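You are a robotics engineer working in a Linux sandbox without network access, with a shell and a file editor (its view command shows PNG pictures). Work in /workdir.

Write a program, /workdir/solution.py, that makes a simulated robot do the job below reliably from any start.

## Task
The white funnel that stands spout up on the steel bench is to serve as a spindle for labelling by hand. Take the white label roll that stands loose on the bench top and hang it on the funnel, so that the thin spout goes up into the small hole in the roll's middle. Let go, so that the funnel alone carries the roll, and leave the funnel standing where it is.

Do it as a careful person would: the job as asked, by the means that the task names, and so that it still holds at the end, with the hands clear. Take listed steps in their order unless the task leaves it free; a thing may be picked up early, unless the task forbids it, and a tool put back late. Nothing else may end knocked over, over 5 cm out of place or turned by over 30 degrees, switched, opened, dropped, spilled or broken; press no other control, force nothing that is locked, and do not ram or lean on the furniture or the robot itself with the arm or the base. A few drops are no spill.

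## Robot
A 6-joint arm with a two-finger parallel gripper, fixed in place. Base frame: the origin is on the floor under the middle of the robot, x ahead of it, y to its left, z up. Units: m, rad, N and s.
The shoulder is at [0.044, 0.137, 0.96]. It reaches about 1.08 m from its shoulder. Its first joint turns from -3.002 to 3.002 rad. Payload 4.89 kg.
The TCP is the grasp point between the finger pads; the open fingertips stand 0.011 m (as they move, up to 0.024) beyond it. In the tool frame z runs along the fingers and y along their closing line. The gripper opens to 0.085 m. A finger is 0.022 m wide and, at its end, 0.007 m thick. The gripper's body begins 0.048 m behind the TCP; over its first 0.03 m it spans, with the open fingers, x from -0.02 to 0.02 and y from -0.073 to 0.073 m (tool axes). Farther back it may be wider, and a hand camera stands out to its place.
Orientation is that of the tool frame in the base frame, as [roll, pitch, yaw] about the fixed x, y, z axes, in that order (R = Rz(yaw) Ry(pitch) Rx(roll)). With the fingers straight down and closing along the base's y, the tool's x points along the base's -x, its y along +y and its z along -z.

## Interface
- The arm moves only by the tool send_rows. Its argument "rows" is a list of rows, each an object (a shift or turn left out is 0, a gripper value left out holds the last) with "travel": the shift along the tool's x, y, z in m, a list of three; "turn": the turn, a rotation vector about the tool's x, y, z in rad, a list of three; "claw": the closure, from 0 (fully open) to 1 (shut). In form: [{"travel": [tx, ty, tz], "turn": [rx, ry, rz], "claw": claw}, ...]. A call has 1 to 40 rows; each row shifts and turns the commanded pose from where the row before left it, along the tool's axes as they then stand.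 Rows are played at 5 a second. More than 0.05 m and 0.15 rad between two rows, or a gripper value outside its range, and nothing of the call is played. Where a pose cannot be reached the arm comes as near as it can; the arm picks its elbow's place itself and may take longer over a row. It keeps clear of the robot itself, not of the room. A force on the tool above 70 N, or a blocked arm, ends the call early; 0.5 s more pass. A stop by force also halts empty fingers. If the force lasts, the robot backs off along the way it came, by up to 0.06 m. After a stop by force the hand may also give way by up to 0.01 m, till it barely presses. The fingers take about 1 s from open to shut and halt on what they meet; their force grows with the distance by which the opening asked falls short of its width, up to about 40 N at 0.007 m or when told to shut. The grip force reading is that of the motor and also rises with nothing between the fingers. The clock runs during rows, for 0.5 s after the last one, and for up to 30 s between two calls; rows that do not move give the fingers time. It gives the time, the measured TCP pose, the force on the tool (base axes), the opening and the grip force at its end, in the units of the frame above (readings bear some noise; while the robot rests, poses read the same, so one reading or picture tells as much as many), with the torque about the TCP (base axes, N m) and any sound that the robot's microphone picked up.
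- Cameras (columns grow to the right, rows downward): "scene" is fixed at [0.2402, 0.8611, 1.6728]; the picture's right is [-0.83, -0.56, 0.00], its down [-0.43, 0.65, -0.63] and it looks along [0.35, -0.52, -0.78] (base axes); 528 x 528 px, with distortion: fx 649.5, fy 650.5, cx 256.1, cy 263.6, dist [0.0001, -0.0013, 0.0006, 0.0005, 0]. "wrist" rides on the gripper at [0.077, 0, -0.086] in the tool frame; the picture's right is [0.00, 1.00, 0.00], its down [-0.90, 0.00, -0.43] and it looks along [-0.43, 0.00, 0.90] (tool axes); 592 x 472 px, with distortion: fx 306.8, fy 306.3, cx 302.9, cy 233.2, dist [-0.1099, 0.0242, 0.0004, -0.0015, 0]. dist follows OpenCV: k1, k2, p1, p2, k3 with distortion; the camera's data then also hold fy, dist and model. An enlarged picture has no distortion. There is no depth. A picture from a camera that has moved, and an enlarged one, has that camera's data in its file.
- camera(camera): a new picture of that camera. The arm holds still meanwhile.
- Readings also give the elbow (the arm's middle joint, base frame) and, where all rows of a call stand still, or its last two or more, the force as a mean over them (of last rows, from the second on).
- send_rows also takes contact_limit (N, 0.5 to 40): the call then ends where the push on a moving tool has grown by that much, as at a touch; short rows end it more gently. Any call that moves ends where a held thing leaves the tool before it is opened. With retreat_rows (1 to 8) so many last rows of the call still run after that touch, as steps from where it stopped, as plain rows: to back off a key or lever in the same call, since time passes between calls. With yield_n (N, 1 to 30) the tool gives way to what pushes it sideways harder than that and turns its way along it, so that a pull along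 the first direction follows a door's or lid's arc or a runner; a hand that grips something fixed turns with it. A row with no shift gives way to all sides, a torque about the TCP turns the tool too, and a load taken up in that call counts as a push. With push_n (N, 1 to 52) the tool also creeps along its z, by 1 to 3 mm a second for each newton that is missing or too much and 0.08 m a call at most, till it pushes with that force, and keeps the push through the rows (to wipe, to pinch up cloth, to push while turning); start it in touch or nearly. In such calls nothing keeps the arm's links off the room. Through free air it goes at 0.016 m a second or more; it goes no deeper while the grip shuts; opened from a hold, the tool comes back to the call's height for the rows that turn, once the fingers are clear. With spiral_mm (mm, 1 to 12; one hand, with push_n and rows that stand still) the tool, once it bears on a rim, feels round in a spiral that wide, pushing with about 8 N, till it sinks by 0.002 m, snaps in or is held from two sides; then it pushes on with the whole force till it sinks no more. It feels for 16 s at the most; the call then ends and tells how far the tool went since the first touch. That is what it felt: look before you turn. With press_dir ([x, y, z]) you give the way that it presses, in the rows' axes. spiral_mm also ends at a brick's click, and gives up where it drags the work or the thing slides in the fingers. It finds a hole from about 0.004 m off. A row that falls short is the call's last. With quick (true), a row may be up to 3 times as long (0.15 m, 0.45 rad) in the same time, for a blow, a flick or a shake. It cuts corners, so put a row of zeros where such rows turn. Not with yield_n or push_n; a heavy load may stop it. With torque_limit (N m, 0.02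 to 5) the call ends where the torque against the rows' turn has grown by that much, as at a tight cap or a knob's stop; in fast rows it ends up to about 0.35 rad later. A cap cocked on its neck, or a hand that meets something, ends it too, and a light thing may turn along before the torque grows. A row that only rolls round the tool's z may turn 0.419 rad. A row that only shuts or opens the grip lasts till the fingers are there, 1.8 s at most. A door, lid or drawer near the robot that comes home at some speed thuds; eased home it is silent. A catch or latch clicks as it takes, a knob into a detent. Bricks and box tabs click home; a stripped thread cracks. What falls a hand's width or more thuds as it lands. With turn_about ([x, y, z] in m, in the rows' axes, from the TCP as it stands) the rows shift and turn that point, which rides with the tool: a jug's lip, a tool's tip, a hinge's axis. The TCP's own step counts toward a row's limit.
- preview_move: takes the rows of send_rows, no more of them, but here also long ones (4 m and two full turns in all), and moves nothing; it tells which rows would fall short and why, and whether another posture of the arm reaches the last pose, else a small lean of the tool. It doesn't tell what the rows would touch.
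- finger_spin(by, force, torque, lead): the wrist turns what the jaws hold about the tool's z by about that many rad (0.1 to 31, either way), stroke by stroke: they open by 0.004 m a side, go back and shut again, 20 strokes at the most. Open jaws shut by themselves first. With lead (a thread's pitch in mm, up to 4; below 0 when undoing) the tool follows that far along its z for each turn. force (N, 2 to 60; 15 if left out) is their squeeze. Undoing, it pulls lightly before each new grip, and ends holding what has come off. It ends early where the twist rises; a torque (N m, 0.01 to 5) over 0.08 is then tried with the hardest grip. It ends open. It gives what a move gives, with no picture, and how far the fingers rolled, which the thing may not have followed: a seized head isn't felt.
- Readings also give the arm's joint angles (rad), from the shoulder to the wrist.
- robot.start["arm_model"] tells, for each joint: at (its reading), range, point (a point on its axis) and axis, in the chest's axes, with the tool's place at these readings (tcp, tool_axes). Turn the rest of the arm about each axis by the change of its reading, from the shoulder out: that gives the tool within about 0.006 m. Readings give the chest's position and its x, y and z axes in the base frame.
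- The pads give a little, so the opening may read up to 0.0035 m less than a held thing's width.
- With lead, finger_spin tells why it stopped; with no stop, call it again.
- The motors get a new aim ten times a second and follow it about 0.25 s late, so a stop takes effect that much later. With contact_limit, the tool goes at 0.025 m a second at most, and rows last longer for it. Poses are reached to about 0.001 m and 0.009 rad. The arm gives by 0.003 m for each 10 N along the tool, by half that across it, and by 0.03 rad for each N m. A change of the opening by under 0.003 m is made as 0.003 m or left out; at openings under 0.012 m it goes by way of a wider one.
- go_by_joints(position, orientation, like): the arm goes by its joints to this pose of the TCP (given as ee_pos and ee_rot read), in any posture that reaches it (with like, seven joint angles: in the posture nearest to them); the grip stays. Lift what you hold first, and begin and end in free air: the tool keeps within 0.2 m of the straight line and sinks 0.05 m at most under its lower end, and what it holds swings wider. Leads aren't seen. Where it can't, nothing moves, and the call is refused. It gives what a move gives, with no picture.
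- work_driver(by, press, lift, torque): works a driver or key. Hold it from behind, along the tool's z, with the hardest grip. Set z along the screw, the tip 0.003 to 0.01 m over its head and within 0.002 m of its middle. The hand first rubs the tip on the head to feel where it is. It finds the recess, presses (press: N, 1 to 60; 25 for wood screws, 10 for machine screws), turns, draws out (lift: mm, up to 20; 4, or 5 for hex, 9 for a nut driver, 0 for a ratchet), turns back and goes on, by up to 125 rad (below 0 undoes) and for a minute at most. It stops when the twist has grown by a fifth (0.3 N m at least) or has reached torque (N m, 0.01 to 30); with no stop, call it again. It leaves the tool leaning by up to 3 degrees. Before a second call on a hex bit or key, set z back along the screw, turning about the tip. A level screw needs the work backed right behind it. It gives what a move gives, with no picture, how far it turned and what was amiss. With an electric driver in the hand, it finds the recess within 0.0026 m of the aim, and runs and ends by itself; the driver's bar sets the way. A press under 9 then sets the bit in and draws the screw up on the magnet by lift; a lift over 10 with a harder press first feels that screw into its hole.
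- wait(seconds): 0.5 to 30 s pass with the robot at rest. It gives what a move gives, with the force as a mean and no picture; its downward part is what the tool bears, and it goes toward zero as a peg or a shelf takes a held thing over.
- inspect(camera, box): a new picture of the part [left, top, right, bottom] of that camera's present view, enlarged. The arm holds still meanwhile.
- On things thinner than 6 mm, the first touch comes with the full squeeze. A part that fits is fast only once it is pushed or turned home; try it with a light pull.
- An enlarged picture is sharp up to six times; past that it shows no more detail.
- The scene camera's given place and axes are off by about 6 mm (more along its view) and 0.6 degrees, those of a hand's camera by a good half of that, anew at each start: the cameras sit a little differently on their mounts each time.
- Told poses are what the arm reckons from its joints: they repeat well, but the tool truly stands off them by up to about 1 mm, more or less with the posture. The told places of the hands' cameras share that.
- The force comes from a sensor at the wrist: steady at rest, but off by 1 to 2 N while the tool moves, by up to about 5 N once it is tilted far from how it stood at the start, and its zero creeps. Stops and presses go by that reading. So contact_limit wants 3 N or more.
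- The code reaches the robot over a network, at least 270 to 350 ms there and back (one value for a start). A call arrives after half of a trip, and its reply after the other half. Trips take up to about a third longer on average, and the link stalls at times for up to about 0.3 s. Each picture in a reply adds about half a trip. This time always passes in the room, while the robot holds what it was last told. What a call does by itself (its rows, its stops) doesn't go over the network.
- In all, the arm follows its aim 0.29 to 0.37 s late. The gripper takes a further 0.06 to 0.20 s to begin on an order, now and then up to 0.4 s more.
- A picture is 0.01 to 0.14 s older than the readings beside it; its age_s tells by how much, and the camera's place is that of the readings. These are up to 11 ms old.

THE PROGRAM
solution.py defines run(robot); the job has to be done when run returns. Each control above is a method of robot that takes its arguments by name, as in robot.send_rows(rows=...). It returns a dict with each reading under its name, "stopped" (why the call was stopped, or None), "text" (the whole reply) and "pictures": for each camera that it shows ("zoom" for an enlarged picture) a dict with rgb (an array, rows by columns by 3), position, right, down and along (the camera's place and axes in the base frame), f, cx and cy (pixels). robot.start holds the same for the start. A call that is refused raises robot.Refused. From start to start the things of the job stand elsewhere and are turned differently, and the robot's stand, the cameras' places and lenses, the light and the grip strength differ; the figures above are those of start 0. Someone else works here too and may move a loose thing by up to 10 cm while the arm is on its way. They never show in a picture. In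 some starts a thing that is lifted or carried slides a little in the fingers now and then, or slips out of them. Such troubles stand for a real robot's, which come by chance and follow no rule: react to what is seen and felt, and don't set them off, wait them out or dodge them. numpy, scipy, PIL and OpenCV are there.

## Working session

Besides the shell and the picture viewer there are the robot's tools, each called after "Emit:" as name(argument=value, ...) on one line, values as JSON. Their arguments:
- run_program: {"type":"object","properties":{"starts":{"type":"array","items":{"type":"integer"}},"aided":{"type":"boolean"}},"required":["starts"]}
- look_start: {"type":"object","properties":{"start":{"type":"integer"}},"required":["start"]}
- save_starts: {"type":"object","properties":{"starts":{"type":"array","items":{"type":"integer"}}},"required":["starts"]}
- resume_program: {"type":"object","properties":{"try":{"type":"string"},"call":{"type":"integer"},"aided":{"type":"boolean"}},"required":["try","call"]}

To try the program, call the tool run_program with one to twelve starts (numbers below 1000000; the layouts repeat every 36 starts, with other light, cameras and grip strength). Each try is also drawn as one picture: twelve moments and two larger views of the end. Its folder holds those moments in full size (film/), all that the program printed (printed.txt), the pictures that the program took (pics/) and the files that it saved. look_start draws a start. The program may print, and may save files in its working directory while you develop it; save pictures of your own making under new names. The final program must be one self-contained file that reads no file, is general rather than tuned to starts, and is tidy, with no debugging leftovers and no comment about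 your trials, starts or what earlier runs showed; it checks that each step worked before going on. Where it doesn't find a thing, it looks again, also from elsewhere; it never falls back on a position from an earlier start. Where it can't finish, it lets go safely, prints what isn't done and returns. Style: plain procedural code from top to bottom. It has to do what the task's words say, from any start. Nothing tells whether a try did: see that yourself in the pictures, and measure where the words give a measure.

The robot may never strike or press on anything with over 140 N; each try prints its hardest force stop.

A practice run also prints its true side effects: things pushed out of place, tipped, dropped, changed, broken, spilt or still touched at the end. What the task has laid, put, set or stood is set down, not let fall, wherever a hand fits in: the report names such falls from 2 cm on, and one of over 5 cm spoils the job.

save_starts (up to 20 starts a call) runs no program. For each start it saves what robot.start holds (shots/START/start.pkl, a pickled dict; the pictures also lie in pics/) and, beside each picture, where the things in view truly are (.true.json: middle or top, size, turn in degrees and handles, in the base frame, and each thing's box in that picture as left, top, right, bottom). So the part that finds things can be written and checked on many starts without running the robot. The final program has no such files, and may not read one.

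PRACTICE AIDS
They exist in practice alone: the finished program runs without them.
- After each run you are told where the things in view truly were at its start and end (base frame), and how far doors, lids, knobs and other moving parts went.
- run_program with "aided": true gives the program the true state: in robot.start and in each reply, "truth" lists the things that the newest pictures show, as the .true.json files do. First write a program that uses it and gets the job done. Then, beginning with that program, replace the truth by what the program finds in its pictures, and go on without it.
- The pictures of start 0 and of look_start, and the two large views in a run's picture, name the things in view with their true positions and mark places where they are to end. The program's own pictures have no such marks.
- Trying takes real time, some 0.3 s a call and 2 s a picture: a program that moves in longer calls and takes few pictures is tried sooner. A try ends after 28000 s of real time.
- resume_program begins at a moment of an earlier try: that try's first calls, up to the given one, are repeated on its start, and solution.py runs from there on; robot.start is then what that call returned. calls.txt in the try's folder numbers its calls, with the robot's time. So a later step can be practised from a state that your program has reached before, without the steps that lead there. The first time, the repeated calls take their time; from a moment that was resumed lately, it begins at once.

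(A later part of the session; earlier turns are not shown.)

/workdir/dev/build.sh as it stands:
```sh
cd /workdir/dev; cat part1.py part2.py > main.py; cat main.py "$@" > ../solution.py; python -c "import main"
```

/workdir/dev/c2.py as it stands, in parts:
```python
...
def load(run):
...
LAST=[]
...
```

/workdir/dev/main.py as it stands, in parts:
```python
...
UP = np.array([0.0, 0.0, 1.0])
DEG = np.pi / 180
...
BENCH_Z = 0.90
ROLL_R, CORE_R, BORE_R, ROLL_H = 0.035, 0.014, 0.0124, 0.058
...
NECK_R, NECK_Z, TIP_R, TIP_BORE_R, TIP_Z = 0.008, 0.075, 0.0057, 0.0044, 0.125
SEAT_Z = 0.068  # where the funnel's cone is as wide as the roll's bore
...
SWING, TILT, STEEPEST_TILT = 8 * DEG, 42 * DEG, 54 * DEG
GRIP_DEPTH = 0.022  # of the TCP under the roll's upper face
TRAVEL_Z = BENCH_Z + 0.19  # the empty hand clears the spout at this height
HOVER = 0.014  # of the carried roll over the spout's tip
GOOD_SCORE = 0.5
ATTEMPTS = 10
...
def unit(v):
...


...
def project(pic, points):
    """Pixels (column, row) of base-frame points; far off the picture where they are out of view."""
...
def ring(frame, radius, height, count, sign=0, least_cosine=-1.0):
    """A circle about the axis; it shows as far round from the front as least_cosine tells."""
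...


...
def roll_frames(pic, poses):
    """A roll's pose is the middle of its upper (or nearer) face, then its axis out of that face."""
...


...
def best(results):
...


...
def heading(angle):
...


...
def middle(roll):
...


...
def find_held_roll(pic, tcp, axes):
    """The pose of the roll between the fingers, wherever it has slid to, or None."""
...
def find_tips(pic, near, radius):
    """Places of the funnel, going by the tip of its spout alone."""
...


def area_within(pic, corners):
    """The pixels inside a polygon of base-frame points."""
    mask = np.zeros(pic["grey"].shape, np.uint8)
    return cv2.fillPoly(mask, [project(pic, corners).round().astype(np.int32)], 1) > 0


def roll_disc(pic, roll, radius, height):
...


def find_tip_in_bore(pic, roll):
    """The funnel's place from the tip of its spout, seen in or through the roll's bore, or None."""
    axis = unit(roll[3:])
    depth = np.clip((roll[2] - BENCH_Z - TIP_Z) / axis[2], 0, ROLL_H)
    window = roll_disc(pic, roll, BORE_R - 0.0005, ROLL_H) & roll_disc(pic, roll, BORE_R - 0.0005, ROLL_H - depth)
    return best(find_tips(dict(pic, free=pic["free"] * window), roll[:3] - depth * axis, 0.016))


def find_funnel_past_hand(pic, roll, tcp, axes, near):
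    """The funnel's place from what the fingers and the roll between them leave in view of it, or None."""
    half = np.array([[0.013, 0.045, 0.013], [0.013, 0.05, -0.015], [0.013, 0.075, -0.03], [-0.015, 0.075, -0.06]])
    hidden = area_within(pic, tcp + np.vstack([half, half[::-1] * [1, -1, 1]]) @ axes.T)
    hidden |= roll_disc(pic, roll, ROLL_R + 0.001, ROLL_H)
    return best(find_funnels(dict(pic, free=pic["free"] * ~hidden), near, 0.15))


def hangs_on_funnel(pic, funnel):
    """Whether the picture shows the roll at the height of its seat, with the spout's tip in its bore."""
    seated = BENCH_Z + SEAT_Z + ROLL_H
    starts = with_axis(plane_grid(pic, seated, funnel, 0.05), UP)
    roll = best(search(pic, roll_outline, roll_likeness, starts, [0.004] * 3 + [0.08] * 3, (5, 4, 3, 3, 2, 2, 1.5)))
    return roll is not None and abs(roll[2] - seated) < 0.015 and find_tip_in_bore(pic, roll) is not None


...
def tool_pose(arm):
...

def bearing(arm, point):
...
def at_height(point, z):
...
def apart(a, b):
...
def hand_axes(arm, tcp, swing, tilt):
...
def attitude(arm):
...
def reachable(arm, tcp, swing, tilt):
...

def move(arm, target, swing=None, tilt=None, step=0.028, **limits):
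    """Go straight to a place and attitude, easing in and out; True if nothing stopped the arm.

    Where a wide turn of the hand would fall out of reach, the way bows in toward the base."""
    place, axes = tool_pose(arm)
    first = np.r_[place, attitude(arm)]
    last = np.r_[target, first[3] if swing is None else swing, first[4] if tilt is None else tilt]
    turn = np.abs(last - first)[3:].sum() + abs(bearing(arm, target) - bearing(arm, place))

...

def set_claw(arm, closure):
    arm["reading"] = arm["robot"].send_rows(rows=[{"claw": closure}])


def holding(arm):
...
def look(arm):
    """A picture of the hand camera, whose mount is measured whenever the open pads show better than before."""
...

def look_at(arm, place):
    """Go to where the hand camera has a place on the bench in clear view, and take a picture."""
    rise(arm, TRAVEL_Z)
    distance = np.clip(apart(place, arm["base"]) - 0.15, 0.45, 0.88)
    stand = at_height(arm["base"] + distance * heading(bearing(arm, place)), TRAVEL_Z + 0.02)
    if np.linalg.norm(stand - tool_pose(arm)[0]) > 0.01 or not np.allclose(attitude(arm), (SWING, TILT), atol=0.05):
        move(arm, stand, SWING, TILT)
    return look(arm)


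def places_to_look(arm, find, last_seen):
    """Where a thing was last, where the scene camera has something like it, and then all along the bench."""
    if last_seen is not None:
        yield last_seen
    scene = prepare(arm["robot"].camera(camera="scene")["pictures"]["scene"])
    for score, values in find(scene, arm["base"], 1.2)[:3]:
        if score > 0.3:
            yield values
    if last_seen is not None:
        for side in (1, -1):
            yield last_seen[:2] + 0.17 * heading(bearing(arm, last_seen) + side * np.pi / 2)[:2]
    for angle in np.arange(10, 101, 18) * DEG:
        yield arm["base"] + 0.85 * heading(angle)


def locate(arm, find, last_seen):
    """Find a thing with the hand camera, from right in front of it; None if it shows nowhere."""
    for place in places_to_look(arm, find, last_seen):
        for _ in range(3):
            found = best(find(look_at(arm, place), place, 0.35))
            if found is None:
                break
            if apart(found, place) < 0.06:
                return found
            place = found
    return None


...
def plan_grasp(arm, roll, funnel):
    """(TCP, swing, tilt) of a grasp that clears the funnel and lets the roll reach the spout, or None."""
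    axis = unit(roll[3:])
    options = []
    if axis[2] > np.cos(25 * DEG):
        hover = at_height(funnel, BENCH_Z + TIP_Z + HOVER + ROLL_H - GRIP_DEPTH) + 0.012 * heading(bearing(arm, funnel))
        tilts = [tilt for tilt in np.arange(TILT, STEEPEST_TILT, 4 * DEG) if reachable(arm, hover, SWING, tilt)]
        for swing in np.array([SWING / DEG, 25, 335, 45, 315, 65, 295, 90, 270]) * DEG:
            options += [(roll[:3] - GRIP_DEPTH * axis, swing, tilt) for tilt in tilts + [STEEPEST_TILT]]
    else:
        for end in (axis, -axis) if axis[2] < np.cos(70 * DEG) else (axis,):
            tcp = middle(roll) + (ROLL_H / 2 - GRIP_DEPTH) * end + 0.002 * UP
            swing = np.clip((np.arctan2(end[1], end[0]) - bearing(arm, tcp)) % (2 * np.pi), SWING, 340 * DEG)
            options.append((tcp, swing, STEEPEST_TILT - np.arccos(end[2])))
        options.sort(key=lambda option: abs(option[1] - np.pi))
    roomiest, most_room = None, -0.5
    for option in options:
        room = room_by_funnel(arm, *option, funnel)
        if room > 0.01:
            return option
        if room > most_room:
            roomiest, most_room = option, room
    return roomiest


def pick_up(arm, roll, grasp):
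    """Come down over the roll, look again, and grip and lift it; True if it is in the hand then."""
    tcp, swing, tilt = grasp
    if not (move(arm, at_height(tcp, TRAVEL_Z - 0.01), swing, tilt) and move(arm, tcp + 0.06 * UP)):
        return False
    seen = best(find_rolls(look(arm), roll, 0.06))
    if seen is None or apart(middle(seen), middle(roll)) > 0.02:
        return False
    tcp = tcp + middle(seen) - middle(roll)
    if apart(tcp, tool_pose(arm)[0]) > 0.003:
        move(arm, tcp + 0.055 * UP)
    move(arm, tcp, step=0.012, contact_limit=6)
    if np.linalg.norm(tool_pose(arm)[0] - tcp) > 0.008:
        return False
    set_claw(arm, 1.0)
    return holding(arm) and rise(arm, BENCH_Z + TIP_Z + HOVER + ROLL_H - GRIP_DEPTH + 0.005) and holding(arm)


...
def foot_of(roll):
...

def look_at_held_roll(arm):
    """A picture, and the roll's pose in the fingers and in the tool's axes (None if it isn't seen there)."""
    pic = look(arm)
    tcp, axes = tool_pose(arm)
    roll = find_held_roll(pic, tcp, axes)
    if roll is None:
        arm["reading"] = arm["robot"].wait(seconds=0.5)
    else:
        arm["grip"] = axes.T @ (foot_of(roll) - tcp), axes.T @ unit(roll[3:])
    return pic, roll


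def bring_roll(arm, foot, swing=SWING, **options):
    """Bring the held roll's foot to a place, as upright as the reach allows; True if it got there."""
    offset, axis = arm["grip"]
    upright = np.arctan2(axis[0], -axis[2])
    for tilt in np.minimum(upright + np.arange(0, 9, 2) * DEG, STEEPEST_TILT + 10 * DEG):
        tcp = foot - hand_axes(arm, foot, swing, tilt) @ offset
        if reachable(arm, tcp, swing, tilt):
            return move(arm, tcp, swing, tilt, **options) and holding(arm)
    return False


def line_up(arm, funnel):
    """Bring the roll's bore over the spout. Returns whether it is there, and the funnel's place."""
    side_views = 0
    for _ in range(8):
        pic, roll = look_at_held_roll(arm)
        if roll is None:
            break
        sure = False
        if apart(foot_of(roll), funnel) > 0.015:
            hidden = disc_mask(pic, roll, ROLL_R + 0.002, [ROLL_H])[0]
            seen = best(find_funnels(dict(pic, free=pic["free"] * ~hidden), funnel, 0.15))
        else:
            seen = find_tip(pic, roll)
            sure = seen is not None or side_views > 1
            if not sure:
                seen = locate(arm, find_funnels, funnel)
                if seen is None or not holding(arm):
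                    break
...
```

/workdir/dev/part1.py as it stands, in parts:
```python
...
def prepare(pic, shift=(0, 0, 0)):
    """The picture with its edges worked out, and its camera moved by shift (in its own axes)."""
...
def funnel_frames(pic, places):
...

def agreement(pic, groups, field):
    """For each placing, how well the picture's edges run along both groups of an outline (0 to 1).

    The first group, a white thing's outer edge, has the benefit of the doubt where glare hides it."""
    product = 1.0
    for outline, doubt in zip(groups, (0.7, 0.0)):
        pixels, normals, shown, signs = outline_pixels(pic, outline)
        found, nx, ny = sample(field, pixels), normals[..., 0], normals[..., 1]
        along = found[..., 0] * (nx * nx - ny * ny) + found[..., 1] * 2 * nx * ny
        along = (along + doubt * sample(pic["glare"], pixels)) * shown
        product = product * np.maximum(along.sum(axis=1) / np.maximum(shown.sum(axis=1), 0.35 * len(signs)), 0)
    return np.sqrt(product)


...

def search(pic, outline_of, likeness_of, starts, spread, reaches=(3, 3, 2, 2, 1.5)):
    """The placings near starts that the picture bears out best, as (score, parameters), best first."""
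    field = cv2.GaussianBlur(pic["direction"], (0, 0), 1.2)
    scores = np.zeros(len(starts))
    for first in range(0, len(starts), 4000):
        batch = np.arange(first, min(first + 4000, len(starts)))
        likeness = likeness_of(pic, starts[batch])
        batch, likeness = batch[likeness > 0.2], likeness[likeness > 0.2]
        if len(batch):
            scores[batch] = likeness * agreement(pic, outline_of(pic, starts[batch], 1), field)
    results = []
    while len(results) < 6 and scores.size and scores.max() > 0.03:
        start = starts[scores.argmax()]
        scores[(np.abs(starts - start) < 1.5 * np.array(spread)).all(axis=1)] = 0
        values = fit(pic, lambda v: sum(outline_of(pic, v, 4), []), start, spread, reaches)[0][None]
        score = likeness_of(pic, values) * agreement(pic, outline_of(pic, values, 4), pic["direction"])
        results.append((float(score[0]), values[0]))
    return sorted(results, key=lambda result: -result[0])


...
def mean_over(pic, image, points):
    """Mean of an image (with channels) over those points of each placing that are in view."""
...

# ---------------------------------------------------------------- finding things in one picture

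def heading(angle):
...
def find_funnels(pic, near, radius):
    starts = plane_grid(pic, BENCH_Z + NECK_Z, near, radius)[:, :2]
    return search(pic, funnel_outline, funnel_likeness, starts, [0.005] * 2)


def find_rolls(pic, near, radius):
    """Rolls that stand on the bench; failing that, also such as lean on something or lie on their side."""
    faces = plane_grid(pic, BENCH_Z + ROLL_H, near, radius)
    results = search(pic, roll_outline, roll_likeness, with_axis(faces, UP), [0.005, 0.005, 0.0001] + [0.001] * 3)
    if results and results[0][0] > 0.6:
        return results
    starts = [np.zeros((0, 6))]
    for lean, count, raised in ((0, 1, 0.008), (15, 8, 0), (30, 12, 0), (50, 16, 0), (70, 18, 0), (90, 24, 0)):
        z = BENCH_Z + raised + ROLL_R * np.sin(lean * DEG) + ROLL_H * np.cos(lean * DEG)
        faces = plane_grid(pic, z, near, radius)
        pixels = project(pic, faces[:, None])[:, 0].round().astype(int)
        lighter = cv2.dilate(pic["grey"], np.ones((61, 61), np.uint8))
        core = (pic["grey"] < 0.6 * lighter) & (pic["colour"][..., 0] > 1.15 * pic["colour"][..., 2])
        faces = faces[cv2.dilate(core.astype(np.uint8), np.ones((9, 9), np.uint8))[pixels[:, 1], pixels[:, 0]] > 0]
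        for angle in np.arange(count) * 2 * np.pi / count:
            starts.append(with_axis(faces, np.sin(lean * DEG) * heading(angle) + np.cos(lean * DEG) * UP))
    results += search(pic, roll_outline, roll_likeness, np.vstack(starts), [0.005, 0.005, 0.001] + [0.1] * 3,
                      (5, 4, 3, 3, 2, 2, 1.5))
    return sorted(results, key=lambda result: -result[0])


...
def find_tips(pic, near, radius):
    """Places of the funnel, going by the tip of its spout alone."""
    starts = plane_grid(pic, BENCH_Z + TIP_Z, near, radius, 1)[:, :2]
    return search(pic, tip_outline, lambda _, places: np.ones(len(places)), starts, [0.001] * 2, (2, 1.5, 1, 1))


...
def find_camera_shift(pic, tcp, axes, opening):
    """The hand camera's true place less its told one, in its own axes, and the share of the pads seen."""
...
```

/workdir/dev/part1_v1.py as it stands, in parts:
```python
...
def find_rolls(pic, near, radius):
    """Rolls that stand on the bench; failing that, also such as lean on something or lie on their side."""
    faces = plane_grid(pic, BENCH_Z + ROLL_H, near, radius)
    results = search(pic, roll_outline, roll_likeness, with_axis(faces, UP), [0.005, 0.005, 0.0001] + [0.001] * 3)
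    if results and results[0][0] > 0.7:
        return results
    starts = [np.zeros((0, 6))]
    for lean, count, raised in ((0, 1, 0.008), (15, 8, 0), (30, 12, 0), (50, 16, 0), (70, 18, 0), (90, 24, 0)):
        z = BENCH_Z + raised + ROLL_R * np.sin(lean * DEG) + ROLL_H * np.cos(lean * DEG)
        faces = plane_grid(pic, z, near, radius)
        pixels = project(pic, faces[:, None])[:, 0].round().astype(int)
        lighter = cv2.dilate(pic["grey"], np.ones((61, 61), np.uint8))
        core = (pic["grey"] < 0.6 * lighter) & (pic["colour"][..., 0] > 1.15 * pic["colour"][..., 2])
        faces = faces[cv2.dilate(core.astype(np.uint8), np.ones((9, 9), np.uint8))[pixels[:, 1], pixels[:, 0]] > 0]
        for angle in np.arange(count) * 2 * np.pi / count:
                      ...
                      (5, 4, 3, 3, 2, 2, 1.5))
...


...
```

View /workdir/dev/v.png

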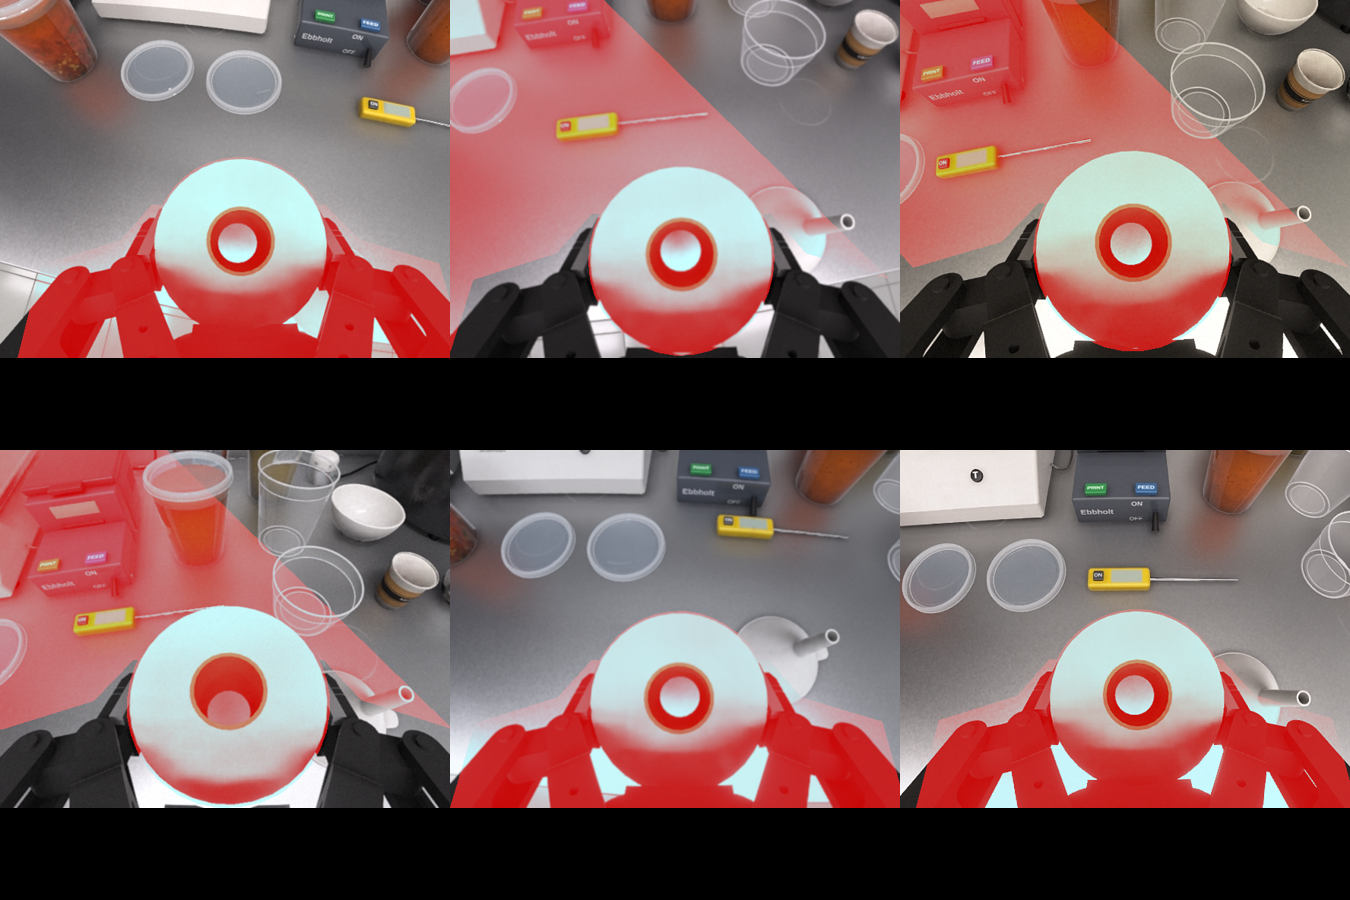

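```bash
cd /workdir/dev; python - <<'EOF'
s=open('part1.py').read()
a=s.index("def area_within("); b=s.index("def find_tip_in_bore(")
s=s[:a]+'''def bore_pixels(pic, roll, height):
    """The pixels inside the roll's bore at that height."""
    edge = project(pic, ring(roll_frames(pic, roll[None])[0], BORE_R - 0.0005, height, 36)[0])[0]
    return cv2.fillConvexPoly(np.zeros(pic["grey"].shape, np.uint8), edge.round().astype(np.int32), 1)


'''+s[b:]
s=s.replace("    window = roll_disc(pic, roll, BORE_R - 0.0005, ROLL_H) & roll_disc(pic, roll, BORE_R - 0.0005, ROLL_H - depth)\n",
"    window = bore_pixels(pic, roll, ROLL_H) & bore_pixels(pic, roll, ROLL_H - depth)\n")
a=s.index("def find_funnel_past_hand("); b=s.index("def hangs_on_funnel(")
s=s[:a]+s[b:]
s=s.replace('''TRAVEL_Z = BENCH_Z + 0.19  # the empty hand clears the spout at this height
HOVER = 0.014  # of the carried roll over the spout's tip
''','''TRAVEL_Z = BENCH_Z + 0.19  # the TCP's height at which the empty hand clears the spout well
HOVER_Z = BENCH_Z + TIP_Z + 0.014  # the carried roll's foot, just over the spout's tip
CARRY_Z = HOVER_Z + ROLL_H - GRIP_DEPTH  # the TCP's height then
''')
open('part1.py','w').write(s)

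s=open('part2.py').read()
a=s.index("def move(arm"); b=s.index("def set_claw(")
s=s[:a]+'''def tilt_to_reach(arm, tcp):
    """The least tilt, from the usual one on, at which the hand gets to this place."""
    tilts = np.arange(TILT, STEEPEST_TILT, 4 * DEG)
    return next((tilt for tilt in tilts if reachable(arm, tcp, SWING, tilt)), STEEPEST_TILT)


def rows_along(arm, way, count):
    """So many rows that follow a way, which gives (TCP, swing, tilt) from 0 to 1, easing in and out."""
    place, axes = tool_pose(arm)
    rows = []
    for time in np.arange(1, count + 1) / count:
        pose = way(time * time * (3 - 2 * time))
        next_place, next_axes = pose[0], hand_axes(arm, *pose)
        rows.append({"travel": (axes.T @ (next_place - place)).tolist(),
                     "turn": Rotation.from_matrix(axes.T @ next_axes).as_rotvec().tolist()})
        place, axes = next_place, next_axes
    return rows


def move(arm, target, swing=None, tilt=None, step=0.042, **limits):
    """Go straight to a place and attitude, by at most step a row; True if nothing stopped the arm.

    Where a wide turn of the hand would fall out of reach, the way bows in toward the base."""
    first = np.r_[tool_pose(arm)[0], attitude(arm)]
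    last = np.r_[target, first[3] if swing is None else swing, first[4] if tilt is None else tilt]
    bow = 0.0

    def way(share):
        state = first + share * (last - first)
        return state[:3] - bow * np.sin(np.pi * share) * heading(bearing(arm, state)), state[3], state[4]

    if np.abs(last - first)[3:].sum() > 0.6:
        while bow < 0.25 and not all(reachable(arm, *way(share)) for share in (0.15, 0.3, 0.5, 0.7, 0.85)):
            bow += 0.04
    rows = rows_along(arm, way, 1)
    while any(np.linalg.norm(row["travel"]) > step or np.linalg.norm(row["turn"]) > 0.135 for row in rows):
        rows = rows_along(arm, way, len(rows) * 9 // 8 + 1)
    for start in range(0, len(rows), 40):
        arm["reading"] = arm["robot"].send_rows(rows=rows[start:start + 40], **limits)
        if arm["reading"]["stopped"]:
            return False
    return True


def rise(arm, z):
    """Go straight up to that height, or as near to it as the arm reaches."""
    tcp = tool_pose(arm)[0]
    while z > tcp[2] and not reachable(arm, at_height(tcp, z), *attitude(arm)):
        z -= 0.01
    return z < tcp[2] + 0.003 or move(arm, at_height(tcp, z), step=0.03)


'''+s[b:]

a=s.index("def look_at(arm"); b=s.index("def places_to_look(")
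s=s[:a]+'''def look_at(arm, place, short=0.15):
    """Take a picture of a place on the bench, with the hand clear above it and so far short of it."""
    distance = np.clip(apart(place, arm["base"]), 0.6, 1.04) - short
    stand = at_height(arm["base"] + distance * heading(bearing(arm, place)), CARRY_Z + 0.23 * short)
    tilt = tilt_to_reach(arm, stand)
    if np.linalg.norm(stand - tool_pose(arm)[0]) > 0.01 or not np.allclose(attitude(arm), (SWING, tilt), atol=0.05):
        rise(arm, TRAVEL_Z)
        move(arm, stand, SWING, tilt)
    return look(arm)


'''+s[b:]
s=s.replace('''            found = best(find(look_at(arm, place), place, 0.35))
            if found is None:
''','''            pic = look_at(arm, place)
            found = best(find(pic, place, 0.35))
            if found is None and find is find_funnels and pic["glare"].mean() > 0.3:
                # In glare all that shows of the funnel is the mouth of its spout, from straight above.
                found = best(find_tips(look_at(arm, place, 0.01), place, 0.04))
            if found is None:
''')
s=s.replace('''        hover = at_height(funnel, BENCH_Z + TIP_Z + HOVER + ROLL_H - GRIP_DEPTH) + 0.012 * heading(bearing(arm, funnel))
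        tilts = [tilt for tilt in np.arange(TILT, STEEPEST_TILT, 4 * DEG) if reachable(arm, hover, SWING, tilt)]
        for swing in np.array([SWING / DEG, 25, 335, 45, 315, 65, 295, 90, 270]) * DEG:
            options += [(roll[:3] - GRIP_DEPTH * axis, swing, tilt) for tilt in tilts + [STEEPEST_TILT]]
''','''        least_tilt = tilt_to_reach(arm, at_height(funnel, CARRY_Z) + 0.012 * heading(bearing(arm, funnel)))
        for swing in np.array([SWING / DEG, 25, 335, 45, 315, 65, 295, 90, 270]) * DEG:
            options += [(roll[:3] - GRIP_DEPTH * axis, swing, tilt) for tilt in (least_tilt, STEEPEST_TILT)]
''')
s=s.replace('''    move(arm, tcp, step=0.012, contact_limit=6)
    if np.linalg.norm(tool_pose(arm)[0] - tcp) > 0.008:
        return False
    set_claw(arm, 1.0)
    return holding(arm) and rise(arm, BENCH_Z + TIP_Z + HOVER + ROLL_H - GRIP_DEPTH + 0.005) and holding(arm)
''','''    move(arm, tcp, step=0.018, contact_limit=6)
    if np.linalg.norm(tool_pose(arm)[0] - tcp) > 0.008:
        return False
    set_claw(arm, 1.0)
    axis = tool_pose(arm)[1].T @ unit(seen[3:])
    axis *= -np.sign(axis[2])
    arm["grip"] = (GRIP_DEPTH - ROLL_H) * axis, axis  # the roll's foot and axis, in the tool's axes
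    return holding(arm) and rise(arm, CARRY_Z + 0.005) and holding(arm)
''')
a=s.index("def look_at_held_roll(")
s=s[:a]+'''def look_at_held_roll(arm):
    """A picture, and the roll's pose in it (None if it isn't seen); notes how it now sits in the fingers."""
    for _ in range(2):
        pic = look(arm)
        tcp, axes = tool_pose(arm)
        roll = find_held_roll(pic, tcp, axes)
        if roll is not None:
            arm["grip"] = axes.T @ (foot_of(roll) - tcp), axes.T @ unit(roll[3:])
            break
        arm["reading"] = arm["robot"].wait(seconds=0.5)
        if not holding(arm):
            break
    return pic, roll


def bring_roll(arm, foot, step=0.042):
    """Bring the held roll's foot to a place, as upright as the reach allows; True if it got there."""
    offset, axis = arm["grip"]
    upright = np.arctan2(axis[0], -axis[2])
    for tilt in np.minimum(upright + np.arange(0, 9, 2) * DEG, STEEPEST_TILT + 10 * DEG):
        tcp = foot - hand_axes(arm, foot, SWING, tilt) @ offset
        if reachable(arm, tcp, SWING, tilt):
            return move(arm, tcp, SWING, tilt, step) and holding(arm)
    return False


def lower_roll(arm, z, contact_limit):
    """Lower the held roll's foot toward that height; True if it touched something on the way."""
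    tcp, axes = tool_pose(arm)
    way_down = (tcp + axes @ arm["grip"][0])[2] - z
    return not move(arm, tcp - way_down * UP, step=0.018, contact_limit=contact_limit)


def line_up(arm, funnel):
    """Bring the roll's bore over the spout. Returns whether it is there, and the funnel's place."""
    confirmed = False
    for _ in range(8):
        pic, roll = look_at_held_roll(arm)
        if roll is None:
            break
        error = apart(foot_of(roll), funnel)
        if error < 0.015:
            tip = find_tip_in_bore(pic, roll)
            if tip is not None:
                funnel, error = tip, apart(foot_of(roll), tip)
            elif not confirmed:
                seen = locate(arm, find_funnels, funnel)
                if seen is None or not holding(arm):
                    break
                confirmed, funnel, error = apart(seen, funnel) < 0.006, seen, np.inf
        if error < 0.0015 and unit(roll[3:])[2] > np.cos(3 * DEG):
            return True, funnel
        if not bring_roll(arm, at_height(funnel, HOVER_Z), 0.03):
            break
        if error < 0.006:
            return True, funnel
    return False, funnel


def lower_onto_spout(arm):
    """Lower the roll till the cone bears it; True if it is seated with the spout in its bore."""
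    for _ in range(3):
        touched = lower_roll(arm, BENCH_Z + SEAT_Z - 0.006, 3.5)
        pic, roll = look_at_held_roll(arm)
        if roll is None:
            return False
        tip = find_tip_in_bore(pic, roll)
        if foot_of(roll)[2] < BENCH_Z + SEAT_Z + 0.008:
            return touched or tip is not None
        if tip is None or apart(tip, foot_of(roll)) > 0.004:
            return False
    return False


def hang(arm, funnel):
    """Carry the roll to the funnel and seat it. Returns whether it is seated, and the funnel's place."""
    tcp = tool_pose(arm)[0]
    beside = funnel + unit(tcp[:2] - funnel) * min(0.15, apart(tcp, funnel))
    if not bring_roll(arm, at_height(beside, HOVER_Z + 0.005)):
        return False, funnel
    for _ in range(3):
        lined_up, funnel = line_up(arm, funnel)
        if not lined_up:
            break
        top = tool_pose(arm)[0][2]
        if lower_onto_spout(arm):
            return True, funnel
        if not (holding(arm) and rise(arm, top + 0.005)):
            break
    return False, funnel


def set_down(arm, place, funnel):
    """Stand the held roll back on the bench near that place, clear of the funnel."""
    place = funnel + unit(place[:2] - funnel) * max(0.14, apart(place, funnel))
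    rise(arm, TRAVEL_Z)
    bring_roll(arm, at_height(place, HOVER_Z))
    for _ in range(3):
        if holding(arm) and tool_pose(arm)[0][2] > BENCH_Z + ROLL_H - 0.01:
            lower_roll(arm, BENCH_Z - 0.01, 5)


def let_go(arm):
    """Open the fingers and draw them off, up and back."""
    set_claw(arm, 0.0)
    tcp, axes = tool_pose(arm)
    if tcp[2] < TRAVEL_Z - 0.03:
        move(arm, tcp + 0.05 * UP - 0.02 * axes[:, 2], step=0.022)


# ---------------------------------------------------------------- the job

def run(robot):
    chest, chest_axes = np.array(robot.start["chest position"]), np.array(robot.start["chest axes"]).T
    model = robot.start["arm_model"]
    arm = {"robot": robot, "reading": robot.start, "model": model, "chest position": chest, "chest axes": chest_axes,
           "base": chest + chest_axes @ model["point"][0], "camera shift": np.zeros(3), "pads seen": 0.4}
    funnel = roll_place = None
    problem = "every attempt to take and seat the roll failed"
    for _ in range(ATTEMPTS):
        funnel = locate(arm, find_funnels, funnel)
        if funnel is None:
            problem = "no bare, upright funnel was found"
            break
        roll = locate(arm, find_rolls, roll_place)
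        if roll is None:
            problem = "the roll was not found on the bench"
            break
        roll_place = middle(roll)
        grasp = plan_grasp(arm, roll, funnel)
        if grasp is None:
            problem = "the roll lies out of the hand's reach"
            break
        if not pick_up(arm, roll, grasp):
            print("The roll is not in the hand; looking for it again.")
            let_go(arm)
            continue

        seated, funnel = hang(arm, funnel)
        if not seated:
            print("The roll could not be seated; setting it down." if holding(arm) else "The roll slipped out.")
            if holding(arm):
                set_down(arm, roll_place, funnel)
        roll_place = tool_pose(arm)[0]
        let_go(arm)
        if apart(roll_place, funnel) < 0.06:
            if any(hangs_on_funnel(look_at(arm, funnel, short), funnel) for short in (0.15, 0.08)):
                print("Done: the roll hangs on the funnel's spout and the hand is clear.")
                return
    rise(arm, TRAVEL_Z)
    print(f"Not done: the roll is not seen to hang on the funnel; {problem}.")
'''
open('part2.py','w').write(s)
EOF
sh build.sh wrap.py; python -m pyflakes main.py 2>/dev/null; grep -n "HOVER\b" main.py
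```

```text
(no output)
```

Emit:
run_program(starts=[22,224,277,130], aided=true)

```text
start 22: the program ran to its end; ended at 565 s after 240 calls; force stops 0; side effects: none; picture: runs/017_start22/film.png
truly, at the start (base frame, m): label roll middle [0.554, 0.696, 0.929], turned 16.0 degrees; funnel middle [1.007, 0.224, 0.962], turned -26.0 degrees
truly, at the end (base frame, m): label roll middle [0.998, 0.228, 0.997], turned -25.0 degrees; funnel middle [1.007, 0.223, 0.962], turned -26.0 degrees; empty pint tub middle [1.159, 0.396, 0.937], turned -45.0 degrees; used tasting cup middle [1.262, 0.294, 0.935], turned -45.0 degrees; probe thermometer middle [1.019, 0.567, 0.909], turned -45.0 degrees
truly, parts that move: thermometer key slides from 0 (shut) to 2 (open) mm: -0 at the start, -0 to -0 on the way, -0 at the end; printer switch turns from -24 (shut) to 24 (open) degrees: -24 at the start, -24 to -24 on the way, -24 at the end; feed key slides from 0 (shut) to 2 (open) mm: -0 at the start, -0 to -0 on the way, -0 at the end; print key slides from 0 (shut) to 2 (open) mm: -0 at the start, -0 to -0 on the way, -0 at the end; shop scale tare button slides from 0 (shut) to 2 (open) mm: -0 at the start, -0 to -0 on the way, -0 at the end; top bench drawer unit drawer slides from 0 (shut) to 635 (open) mm: 0 at the start, 0 to 0 on the way, 0 at the end; microwave timer dial turns from 0 (shut) to 300 (open) degrees: 0 at the start, 0 to 0 on the way, 0 at the end; printer cover turns from 0 (shut) to 100 (open) degrees: -0 at the start, -0 to -0 on the way, -0 at the end
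The roll is not in the hand; looking for it again.
The roll is not in the hand; looking for it again.
The roll is not in the hand; looking for it again.
The roll is not in the hand; looking for it again.
The roll is not in the hand; looking for it again.
The roll is not in the hand; looking for it again.
The roll is not in the hand; looking for it again.
The roll is not in the hand; looking for it again.
Done: the roll hangs on the funnel's spout and the hand is clear.

start 224: the program ran to its end; ended at 72 s after 35 calls; force stops 0; side effects: none; picture: runs/017_start224/film.png
truly, at the start (base frame, m): label roll middle [0.021, 0.807, 0.929], turned -168.0 degrees; funnel middle [0.301, 0.873, 0.962], turned -125.0 degrees
truly, at the end (base frame, m): label roll middle [0.307, 0.882, 0.997], turned 179.0 degrees; funnel middle [0.301, 0.874, 0.962], turned -125.0 degrees; thermometer key middle [0.267, 1.03, 0.919], slid to -0.0 (shut 0.0, open 0.002); probe thermometer middle [0.357, 1.03, 0.909], turned 0.0 degrees; tub lid middle [0.08, 1.045, 0.904], turned 0.0 degrees; printer switch middle [0.27, 1.12, 0.918], turned to -24.0 degrees (shut -24.0, open 24.0); feed key middle [0.255, 1.149, 0.954], slid to -0.0 (shut 0.0, open 0.002); print key middle [0.185, 1.149, 0.954], slid to -0.0 (shut 0.0, open 0.002)
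truly, parts that move: thermometer key slides from 0 (shut) to 2 (open) mm: -0 at the start, -0 to -0 on the way, -0 at the end; printer switch turns from -24 (shut) to 24 (open) degrees: -24 at the start, -24 to -24 on the way, -24 at the end; print key slides from 0 (shut) to 2 (open) mm: -0 at the start, -0 to -0 on the way, -0 at the end; feed key slides from 0 (shut) to 2 (open) mm: -0 at the start, -0 to -0 on the way, -0 at the end; top bench drawer unit drawer slides from 0 (shut) to 635 (open) mm: 0 at the start, 0 to 0 on the way, 0 at the end; shop scale tare button slides from 0 (shut) to 2 (open) mm: -0 at the start, -0 to -0 on the way, -0 at the end
The roll is not in the hand; looking for it again.
Done: the roll hangs on the funnel's spout and the hand is clear.

start 277: the program ran to its end; ended at 43 s after 23 calls; force stops 0; side effects: none; picture: runs/017_start277/film.png
truly, at the start (base frame, m): label roll middle [0.031, 0.872, 0.929], turned 19.0 degrees; funnel middle [0.193, 0.814, 0.962], turned 159.0 degrees
truly, at the end (base frame, m): label roll middle [0.203, 0.81, 0.997], turned 7.0 degrees; funnel middle [0.194, 0.814, 0.962], turned 159.0 degrees; thermometer key middle [0.195, 1.03, 0.919], slid to -0.0 (shut 0.0, open 0.002); probe thermometer middle [0.285, 1.03, 0.909], turned 0.0 degrees; tub lid middle [0.08, 1.045, 0.904], turned 0.0 degrees
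truly, parts that move: thermometer key slides from 0 (shut) to 2 (open) mm: -0 at the start, -0 to -0 on the way, -0 at the end; print key slides from 0 (shut) to 2 (open) mm: -0 at the start, -0 to -0 on the way, -0 at the end; feed key slides from 0 (shut) to 2 (open) mm: -0 at the start, -0 to -0 on the way, -0 at the end; printer switch turns from -24 (shut) to 24 (open) degrees: -24 at the start, -24 to -24 on the way, -24 at the end; top bench drawer unit drawer slides from 0 (shut) to 635 (open) mm: 0 at the start, 0 to 0 on the way, 0 at the end; second bench drawer unit drawer slides from 0 (shut) to 635 (open) mm: 0 at the start, 0 to 0 on the way, 0 at the end; shop scale tare button slides from 0 (shut) to 2 (open) mm: -0 at the start, -0 to -0 on the way, -0 at the end
Done: the roll hangs on the funnel's spout and the hand is clear.

start 130: the program ran to its end; ended at 132 s after 64 calls; force stops 0; side effects: none; picture: runs/017_start130/film.png
truly, at the start (base frame, m): label roll middle [0.554, 0.696, 0.929], turned 16.0 degrees; funnel middle [1.007, 0.224, 0.962], turned -26.0 degrees
truly, at the end (base frame, m): label roll middle [0.998, 0.229, 0.997], turned -31.0 degrees; funnel middle [1.008, 0.225, 0.962], turned -26.0 degrees; empty pint tub middle [1.159, 0.396, 0.937], turned -45.0 degrees
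truly, parts that move: shop scale tare button slides from 0 (shut) to 2 (open) mm: -0 at the start, -0 to -0 on the way, -0 at the end; thermometer key slides from 0 (shut) to 2 (open) mm: -0 at the start, -0 to -0 on the way, -0 at the end; print key slides from 0 (shut) to 2 (open) mm: -0 at the start, -0 to -0 on the way, -0 at the end; top bench drawer unit drawer slides from 0 (shut) to 635 (open) mm: 0 at the start, 0 to 0 on the way, 0 at the end; printer switch turns from -24 (shut) to 24 (open) degrees: -24 at the start, -24 to -24 on the way, -24 at the end; feed key slides from 0 (shut) to 2 (open) mm: -0 at the start, -0 to -0 on the way, -0 at the end; second bench drawer unit drawer slides from 0 (shut) to 635 (open) mm: 0 at the start, 0 to 0 on the way, 0 at the end
The roll slipped out.
The roll slipped out.
The roll slipped out.
Done: the roll hangs on the funnel's spout and the hand is clear.
```

```bash
cd /workdir/runs; grep -v '^pic\|send_rows' 017_start22/lines.txt | cut -c1-110 | head -42; echo ...; tail -28 017_start22/lines.txt | cut -c1-130; grep -h 'left the tool' 017_*/lines.txt | cut -c1-200
```

```text
   find_camera_shift -> ([0.0043, -0.0007, 0.0041], 0.641)
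   best ((0.533, [1.1469, 0.2924]))[0.52, 0.52]
   find_camera_shift -> ([0.0044, -0.001, 0.0042], 0.750)
   best ((0.605, [1.1422, 0.4872]))[0.59, 0.57]
   find_camera_shift -> ([0.0043, -0.0009, 0.0042], 0.953)
   best ((0.510, [0.9957, 0.2319]))[0.39, 0.39]
   best ((0.517, [1.0855, 0.4467]))[0.51, 0.5]
   best ((0.463, [0.9958, 0.232]))[0.41, 0.36]
   best ((0.319, [1.0984, 0.4153]))[0.31, 0.3]
   best ((0.422, [1.0561, 0.5092]))[0.42, 0.42]
   best ((0.678, [0.9971, 0.2293]))[0.67, 0.51]
   best ((0.722, [0.5551, 0.6993, 0.9527, -0.461, -0.8336, 0.2978]))[0.71, 0.69]
   plan_grasp -> ([0.5653, 0.7177, 0.9481], 3.250, -0.325)
   best ((0.761, [0.5542, 0.6977, 0.958, -0.0001, -0.0003, 1.0]))[0.16, 0.11]
   pick_up -> False
   best ((0.534, [1.0594, 0.5098]))[0.49, 0.49]
   best ((0.603, [0.993, 0.2357]))[0.56, 0.54]
   best ((0.506, [1.08, 0.4413]))[0.49, 0.48]
   best ((0.559, [1.1454, 0.2926]))[0.52, 0.49]
   best ((0.493, [1.1521, 0.4875]))[0.47, 0.45]
   best ((0.378, [1.1828, 0.2806]))[0.35, 0.32]
   best ((0.509, [1.0826, 0.4436]))[0.48, 0.47]
   best ((0.476, [0.9959, 0.2321]))[0.41, 0.4]
   best ((0.333, [1.0959, 0.4162]))[0.32, 0.31]
   best ((0.522, [1.145, 0.2917]))[0.48, 0.45]
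   best ((0.563, [1.1418, 0.4867]))[0.55, 0.54]
   best ((0.497, [0.9982, 0.2296]))[0.35, 0.35]
   best ((0.343, [1.1351, 0.4518]))[0.33, 0.32]
   best ((0.509, [1.0815, 0.5007]))[0.43, 0.43]
   best ((0.602, [0.9987, 0.2292]))[0.51, 0.48]
   best ((0.448, [1.0594, 0.534]))[0.43, 0.42]
   best ((0.683, [0.9972, 0.2292]))[0.51, 0.43]
   best ((0.790, [0.5548, 0.6986, 0.9526, -0.4719, -0.7528, 0.442]))[0.77, 0.77]
   plan_grasp -> ([0.5653, 0.7153, 0.9448], 3.196, -0.167)
   best ((0.794, [0.5529, 0.6971, 0.958, -0.0, -0.0, 1.0]))[0.18, 0.15]
   pick_up -> False
   best ((0.555, [1.0589, 0.5088]))[0.54, 0.53]
   best ((0.610, [0.9932, 0.235]))[0.53, 0.51]
   best ((0.499, [1.1449, 0.2909]))[0.5, 0.48]
   best ((0.636, [0.9984, 0.2298]))[0.61, 0.56]
   best ((0.786, [0.5547, 0.6989, 0.9526, -0.4874, -0.7644, 0.4124]))[0.78, 0.77]
   plan_grasp -> ([0.5654, 0.7158, 0.9455], 3.189, -0.201)
...
539.4 send_rows1 [0.5544, 0.6996, 0.9366] F[1.0, 1.1, -1.0] o0.0712 g34.4 None [('l', [0.553, 0.697, 0.929], 0), ('f', [1.007, 0.2
542.0 send_rows8 [0.5545, 0.6998, 1.0797] F[-0.3, 0.4, -3.7] o0.0712 g34.0 None [('l', [0.554, 0.697, 1.072], 0), ('f', [1.007, 0.
   pick_up -> True
546.8 send_rows19 [0.8943, 0.3378, 1.0801] F[-0.1, 0.4, -3.0] o0.0712 g34.2 None [('l', [0.892, 0.336, 1.073], 0), ('f', [1.007, 0
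pic88 {'camera': 'wrist'} [('l', [0.892, 0.336, 1.073], 0), ('f', [1.007, 0.224, 0.962], 0)]
   best ((0.724, [0.8925, 0.3369, 1.1019, 0.0083, -0.0076, 0.9992]))[0.72, 0.69]
550.0 send_rows8 [1.0005, 0.2296, 1.0751] F[0.4, 1.5, -2.7] o0.0712 g34.1 None [('l', [0.998, 0.228, 1.068], 0), ('f', [1.007, 0.2
pic89 {'camera': 'wrist'} [('l', [0.998, 0.228, 1.068], 0), ('f', [1.007, 0.224, 0.962], 0)]
   best ((0.783, [0.9978, 0.2289, 1.0961, -0.0056, -0.001, 0.9993]))[0.75, 0.65]
   best ((0.979, [0.9978, 0.2298]))[0.79, 0.77]
   line_up -> (True, [0.9978, 0.2298])
554.9 send_rows7 [1.0007, 0.2296, 1.0047] F[1.1, 1.0, -1.9] o0.0712 g34.0 stopped in row 7: the force on the tool changed by [('l'
pic90 {'camera': 'wrist'} [('l', [0.998, 0.228, 0.997], 0), ('f', [1.007, 0.223, 0.962], 0)]
   best ((0.799, [0.9982, 0.2286, 1.0252, -0.0046, 0.0, 0.9994]))[0.8, 0.76]
   best ((0.643, [1.0, 0.2271]))[0.59, 0.57]
   lower_onto_spout -> True
557.4 send_rows1 [1.0007, 0.2296, 1.0047] F[0.9, 1.5, -1.8] o0.0853 g0.0 None [('l', [0.998, 0.228, 0.997], 0), ('f', [1.007, 0.22
559.3 send_rows5 [0.9881, 0.2247, 1.0692] F[-0.2, 1.7, -1.8] o0.0853 g0.1 None [('l', [0.998, 0.228, 0.997], 0), ('f', [1.007, 0.2
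560.4 send_rows1 [0.9873, 0.2247, 1.0904] F[0.9, 0.4, -1.4] o0.0853 g0.1 None [('l', [0.998, 0.228, 0.997], 0), ('f', [1.007, 0.22
562.4 send_rows5 [0.8524, 0.1936, 1.1095] F[-0.1, 1.0, -0.8] o0.0853 g0.2 None [('l', [0.998, 0.228, 0.997], 0), ('f', [1.007, 0.2
pic91 {'camera': 'wrist'} [('l', [0.998, 0.228, 0.997], 0), ('f', [1.007, 0.223, 0.962], 0)]
   best ((0.363, [1.0, 0.2294, 1.0235, 0.0869, 0.0357, 0.9908]))[]
   hangs_on_funnel -> False
564.4 send_rows2 [0.92, 0.2107, 1.0927] F[-0.8, 1.7, -1.4] o0.0853 g0.1 None [('l', [0.998, 0.228, 0.997], 0), ('f', [1.007, 0.223
pic92 {'camera': 'wrist'} [('l', [0.998, 0.228, 0.997], 0), ('f', [1.007, 0.223, 0.962], 0)]
   best ((0.773, [0.9994, 0.2295, 1.0225, 0.038, 0.0059, 0.9982]))[]
   best ((0.746, [0.9992, 0.2294]))[0.63, 0.59]
   hangs_on_funnel -> True
33.8 send_rows19 [0.6518, 0.5946, 1.0797] F[2.9, -0.9, 0.6] o0.0168 g1.0 stopped in row 7: the held thing left the tool; th [('l', [0.599, 0.65, 0.929], 0), ('f', [1.007, 0.224, 0.962], 0)] THUD
66.6 send_rows16 [0.8456, 0.3874, 1.0795] F[3.2, -1.6, -1.1] o0.0024 g1.2 stopped in row 12: the held thing left the tool; t [('l', [0.805, 0.421, 0.929], 0), ('f', [1.007, 0.224, 0.962], 0)] THUD
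91.8 send_rows5 [0.8927, 0.334, 1.0794] F[4.0, -1.8, -0.5] o0.0491 g1.1 stopped in row 5: the held thing left the tool; th [('l', [0.886, 0.332, 0.929], 0), ('f', [1.007, 0.224, 0.962], 0)] THUD
27.4 send_rows8 [0.0206, 0.8074, 1.0714] F[-0.7, -1.4, -0.8] o0.034 g1.2 stopped in row 7: the held thing left the tool; th [('l', [0.022, 0.808, 0.929], 0), ('f', [0.301, 0.873, 0.962], 0)]
```

```bash
cd /workdir/dev; python - <<'EOF'
s=open('part1.py').read()
s=s.replace('''def agreement(pic, groups, field):
    """For each placing, how well the picture's edges run along both groups of an outline (0 to 1).

    The first group, a white thing's outer edge, has the benefit of the doubt where glare hides it."""
    product = 1.0
    for outline, doubt in zip(groups, (0.7, 0.0)):
''','''def agreement(pic, groups, field, lenient):
    """For each placing, how well the picture's edges run along both groups of an outline (0 to 1).

    If lenient, the first group, a white thing's outer edge, is taken on trust where glare hides it."""
    product = 1.0
    for outline, trust in zip(groups, (0.75 * lenient, 0.0)):
''')
s=s.replace("along + doubt * sample","along + trust * sample")
s=s.replace("def search(pic, outline_of, likeness_of, starts, spread, reaches=(3, 3, 2, 2, 1.5)):","def search(pic, outline_of, likeness_of, starts, spread, reaches=(3, 3, 2, 2, 1.5), lenient=True):")
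s=s.replace("outline_of(pic, starts[batch], 1), field)","outline_of(pic, starts[batch], 1), field, lenient)")
s=s.replace('outline_of(pic, values, 4), pic["direction"])','outline_of(pic, values, 4), pic["direction"], lenient)')
s=s.replace("starts, [0.005] * 2)","starts, [0.005] * 2, lenient=False)")
s=s.replace('''[0.005, 0.005, 0.001] + [0.1] * 3,
                      (5, 4, 3, 3, 2, 2, 1.5))''','''[0.005, 0.005, 0.001] + [0.1] * 3,
                      (5, 4, 3, 3, 2, 2, 1.5), lenient=False)''')
s=s.replace("if results and results[0][0] > 0.6:","if results and results[0][0] > 0.7:")
open('part1.py','w').write(s)
EOF
sh build.sh; cat > t7.py <<'EOF'
from c2 import *
import sys
neg=[];pos=[]
for r in sorted(glob.glob('../runs/00[78]_*')+glob.glob('../runs/017_*')):
    P=pickle.load(open(r+'/pics.pkl','rb'));sh=None;q=0
    for k,p,rd,tr in P:
        if k!='wrist': continue
        tcp,ax=pose(rd)
        if q<0.9 and rd['opening']>0.083:
            s2,q2=find_camera_shift(prepare(p),tcp,ax,rd['opening'])
            if q2>q: sh,q=s2,q2
        f=[t for t in tr if t[0]=='f']
        if rd['opening']<0.08:
            pic=prepare(p,sh);roll=find_held_roll(pic,tcp,ax)
            LAST.clear();g=find_tip_in_bore(pic,roll)
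            (neg if not f or apart(tcp,np.array(f[0][1]))>0.05 else pos).append(LAST[-1])
print('no tip',sorted(neg));print('tip',sorted(pos))
P=pickle.load(open('../runs/017_start22/pics.pkl','rb'));sh=np.array([0.0043,-0.0009,0.0042]);n=0
for k,p,rd,tr in P:
    tcp,ax=pose(rd)
    if k=='wrist' and apart(tcp,np.array([.554,.696]))<0.2 and rd['opening']>.08 and n<10:
        n+=1;F=find_rolls(prepare(p,sh),np.array([.554,.696]),0.35);print([(round(a,2),v.round(3).tolist()) for a,v in F[:1]],[round(a,2) for a,v in F[1:4]])
EOF
python t7.py
```

```text
no tip [0.05, 0.07, 0.16, 0.17, 0.18, 0.2, 0.2, 0.25, 0.26, 0.26, 0.28, 0.28, 0.29, 0.3, 0.35, 0.38, 0.38, 0.39, 0.55]
tip [0.66, 0.81, 0.92, 0.95, 0.96, 0.96, 0.96, 0.96, 0.96, 0.96, 0.96, 0.97, 0.97, 0.97, 0.97, 0.97, 0.97, 0.97, 0.97, 0.98, 0.98, 0.98, 0.98, 0.98, 0.99, 0.99, 0.99, 0.99, 0.99, 0.99, 0.99, 0.99, 0.99, 0.99, 0.99, 0.99, 0.99, 0.99]
[(0.38, [0.554, 0.699, 0.958, 0.0, -0.0, 1.0])] [0.26, 0.24, 0.23]
[(0.77, [0.554, 0.698, 0.958, -0.0, -0.0, 1.0])] [0.16, 0.14, 0.13]
[(0.56, [0.554, 0.697, 0.958, 0.0, 0.0, 1.0])] [0.27, 0.26, 0.22]
[(0.8, [0.553, 0.697, 0.958, -0.0, -0.0, 1.0])] [0.18, 0.18, 0.16]
[(0.59, [0.554, 0.698, 0.958, 0.0, 0.0, 1.0])] [0.28, 0.26, 0.23]
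[(0.81, [0.553, 0.697, 0.958, 0.0, -0.0, 1.0])] [0.15, 0.15, 0.13]
[(0.47, [0.555, 0.698, 0.958, -0.0, 0.0, 1.0])] [0.25, 0.24, 0.22]
[(0.82, [0.553, 0.697, 0.958, 0.0, -0.0, 1.0])] [0.21, 0.17, 0.16]
[(0.52, [0.553, 0.698, 0.958, 0.0, 0.0, 1.0])] [0.24, 0.23, 0.23]
[(0.82, [0.553, 0.697, 0.958, 0.0, -0.0, 1.0])] [0.19, 0.18, 0.15]
```

```bash
cd /workdir/dev; python - <<'EOF'
s=open('part1.py').read()
s=s.replace('''# ---------------------------------------------------------------- finding things in one picture
''','''def tip_likeness(pic, places):
    """0 to 1: a mouth that is darker than the lip round it."""
    frame = funnel_frames(pic, places)[0]
    mouth, lip = (mean_over(pic, pic["colour"], ring(frame, r, TIP_Z, 12)[0]).mean(axis=1) for r in (0.003, 0.005))
    return np.clip((1 - (mouth + 1) / (lip + 1)) / 0.08, 0, 1) * (mouth > 0)


# ---------------------------------------------------------------- finding things in one picture
''')
s=s.replace("lambda _, places: np.ones(len(places)), starts","tip_likeness, starts")
open('part1.py','w').write(s)
EOF
sh build.sh; sed -i 's/^        n+=1;.*/        n+=1;pic=prepare(p,sh);F=find_rolls(pic,np.array([.554,.696]),0.35);v=F[0][1][None];g=roll_outline(pic,v,4);A=lambda o,l:round(float(agreement(pic,[o],pic["direction"],l)[0]**2),2);print(round(F[0][0],2),"like",roll_likeness(pic,v).round(2),"body",A(g[0],True),"core",A(g[1][:1],False),A(g[1][1:],False),"glare",pic["glare"].mean().round(2),pic["grain"])/' t7.py; python t7.py
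```

```text
no tip [0.0, 0.01, 0.02, 0.12, 0.12, 0.12, 0.13, 0.13, 0.13, 0.14, 0.15, 0.17, 0.2, 0.21, 0.26, 0.27, 0.33, 0.4, 0.55]
tip [0.47, 0.48, 0.51, 0.59, 0.62, 0.64, 0.64, 0.65, 0.65, 0.66, 0.66, 0.66, 0.66, 0.67, 0.67, 0.68, 0.68, 0.69, 0.7, 0.7, 0.98, 0.98, 0.98, 0.98, 0.99, 0.99, 0.99, 0.99, 0.99, 0.99, 0.99, 0.99, 0.99, 0.99, 0.99, 0.99, 0.99, 0.99]
0.38 like [0.54] body 0.7 core 0.54 0.87 glare 0.54 0.5988596677780151
0.77 like [1.] body 0.78 core 0.55 0.98 glare 0.46 0.7148375511169434
0.56 like [0.73] body 0.71 core 0.67 0.99 glare 0.52 0.6349127292633057
0.8 like [1.] body 0.84 core 0.58 0.96 glare 0.5 0.6690989136695862
0.59 like [0.78] body 0.71 core 0.63 0.95 glare 0.52 0.6494871377944946
0.81 like [1.] body 0.84 core 0.61 0.96 glare 0.38 0.833774209022522
0.47 like [0.65] body 0.7 core 0.57 0.92 glare 0.55 0.6028075218200684
0.82 like [1.] body 0.84 core 0.63 0.98 glare 0.42 0.7934718132019043
0.52 like [0.69] body 0.71 core 0.65 0.97 glare 0.52 0.6307674646377563
0.82 like [1.] body 0.84 core 0.63 0.97 glare 0.5 0.6857122778892517
```

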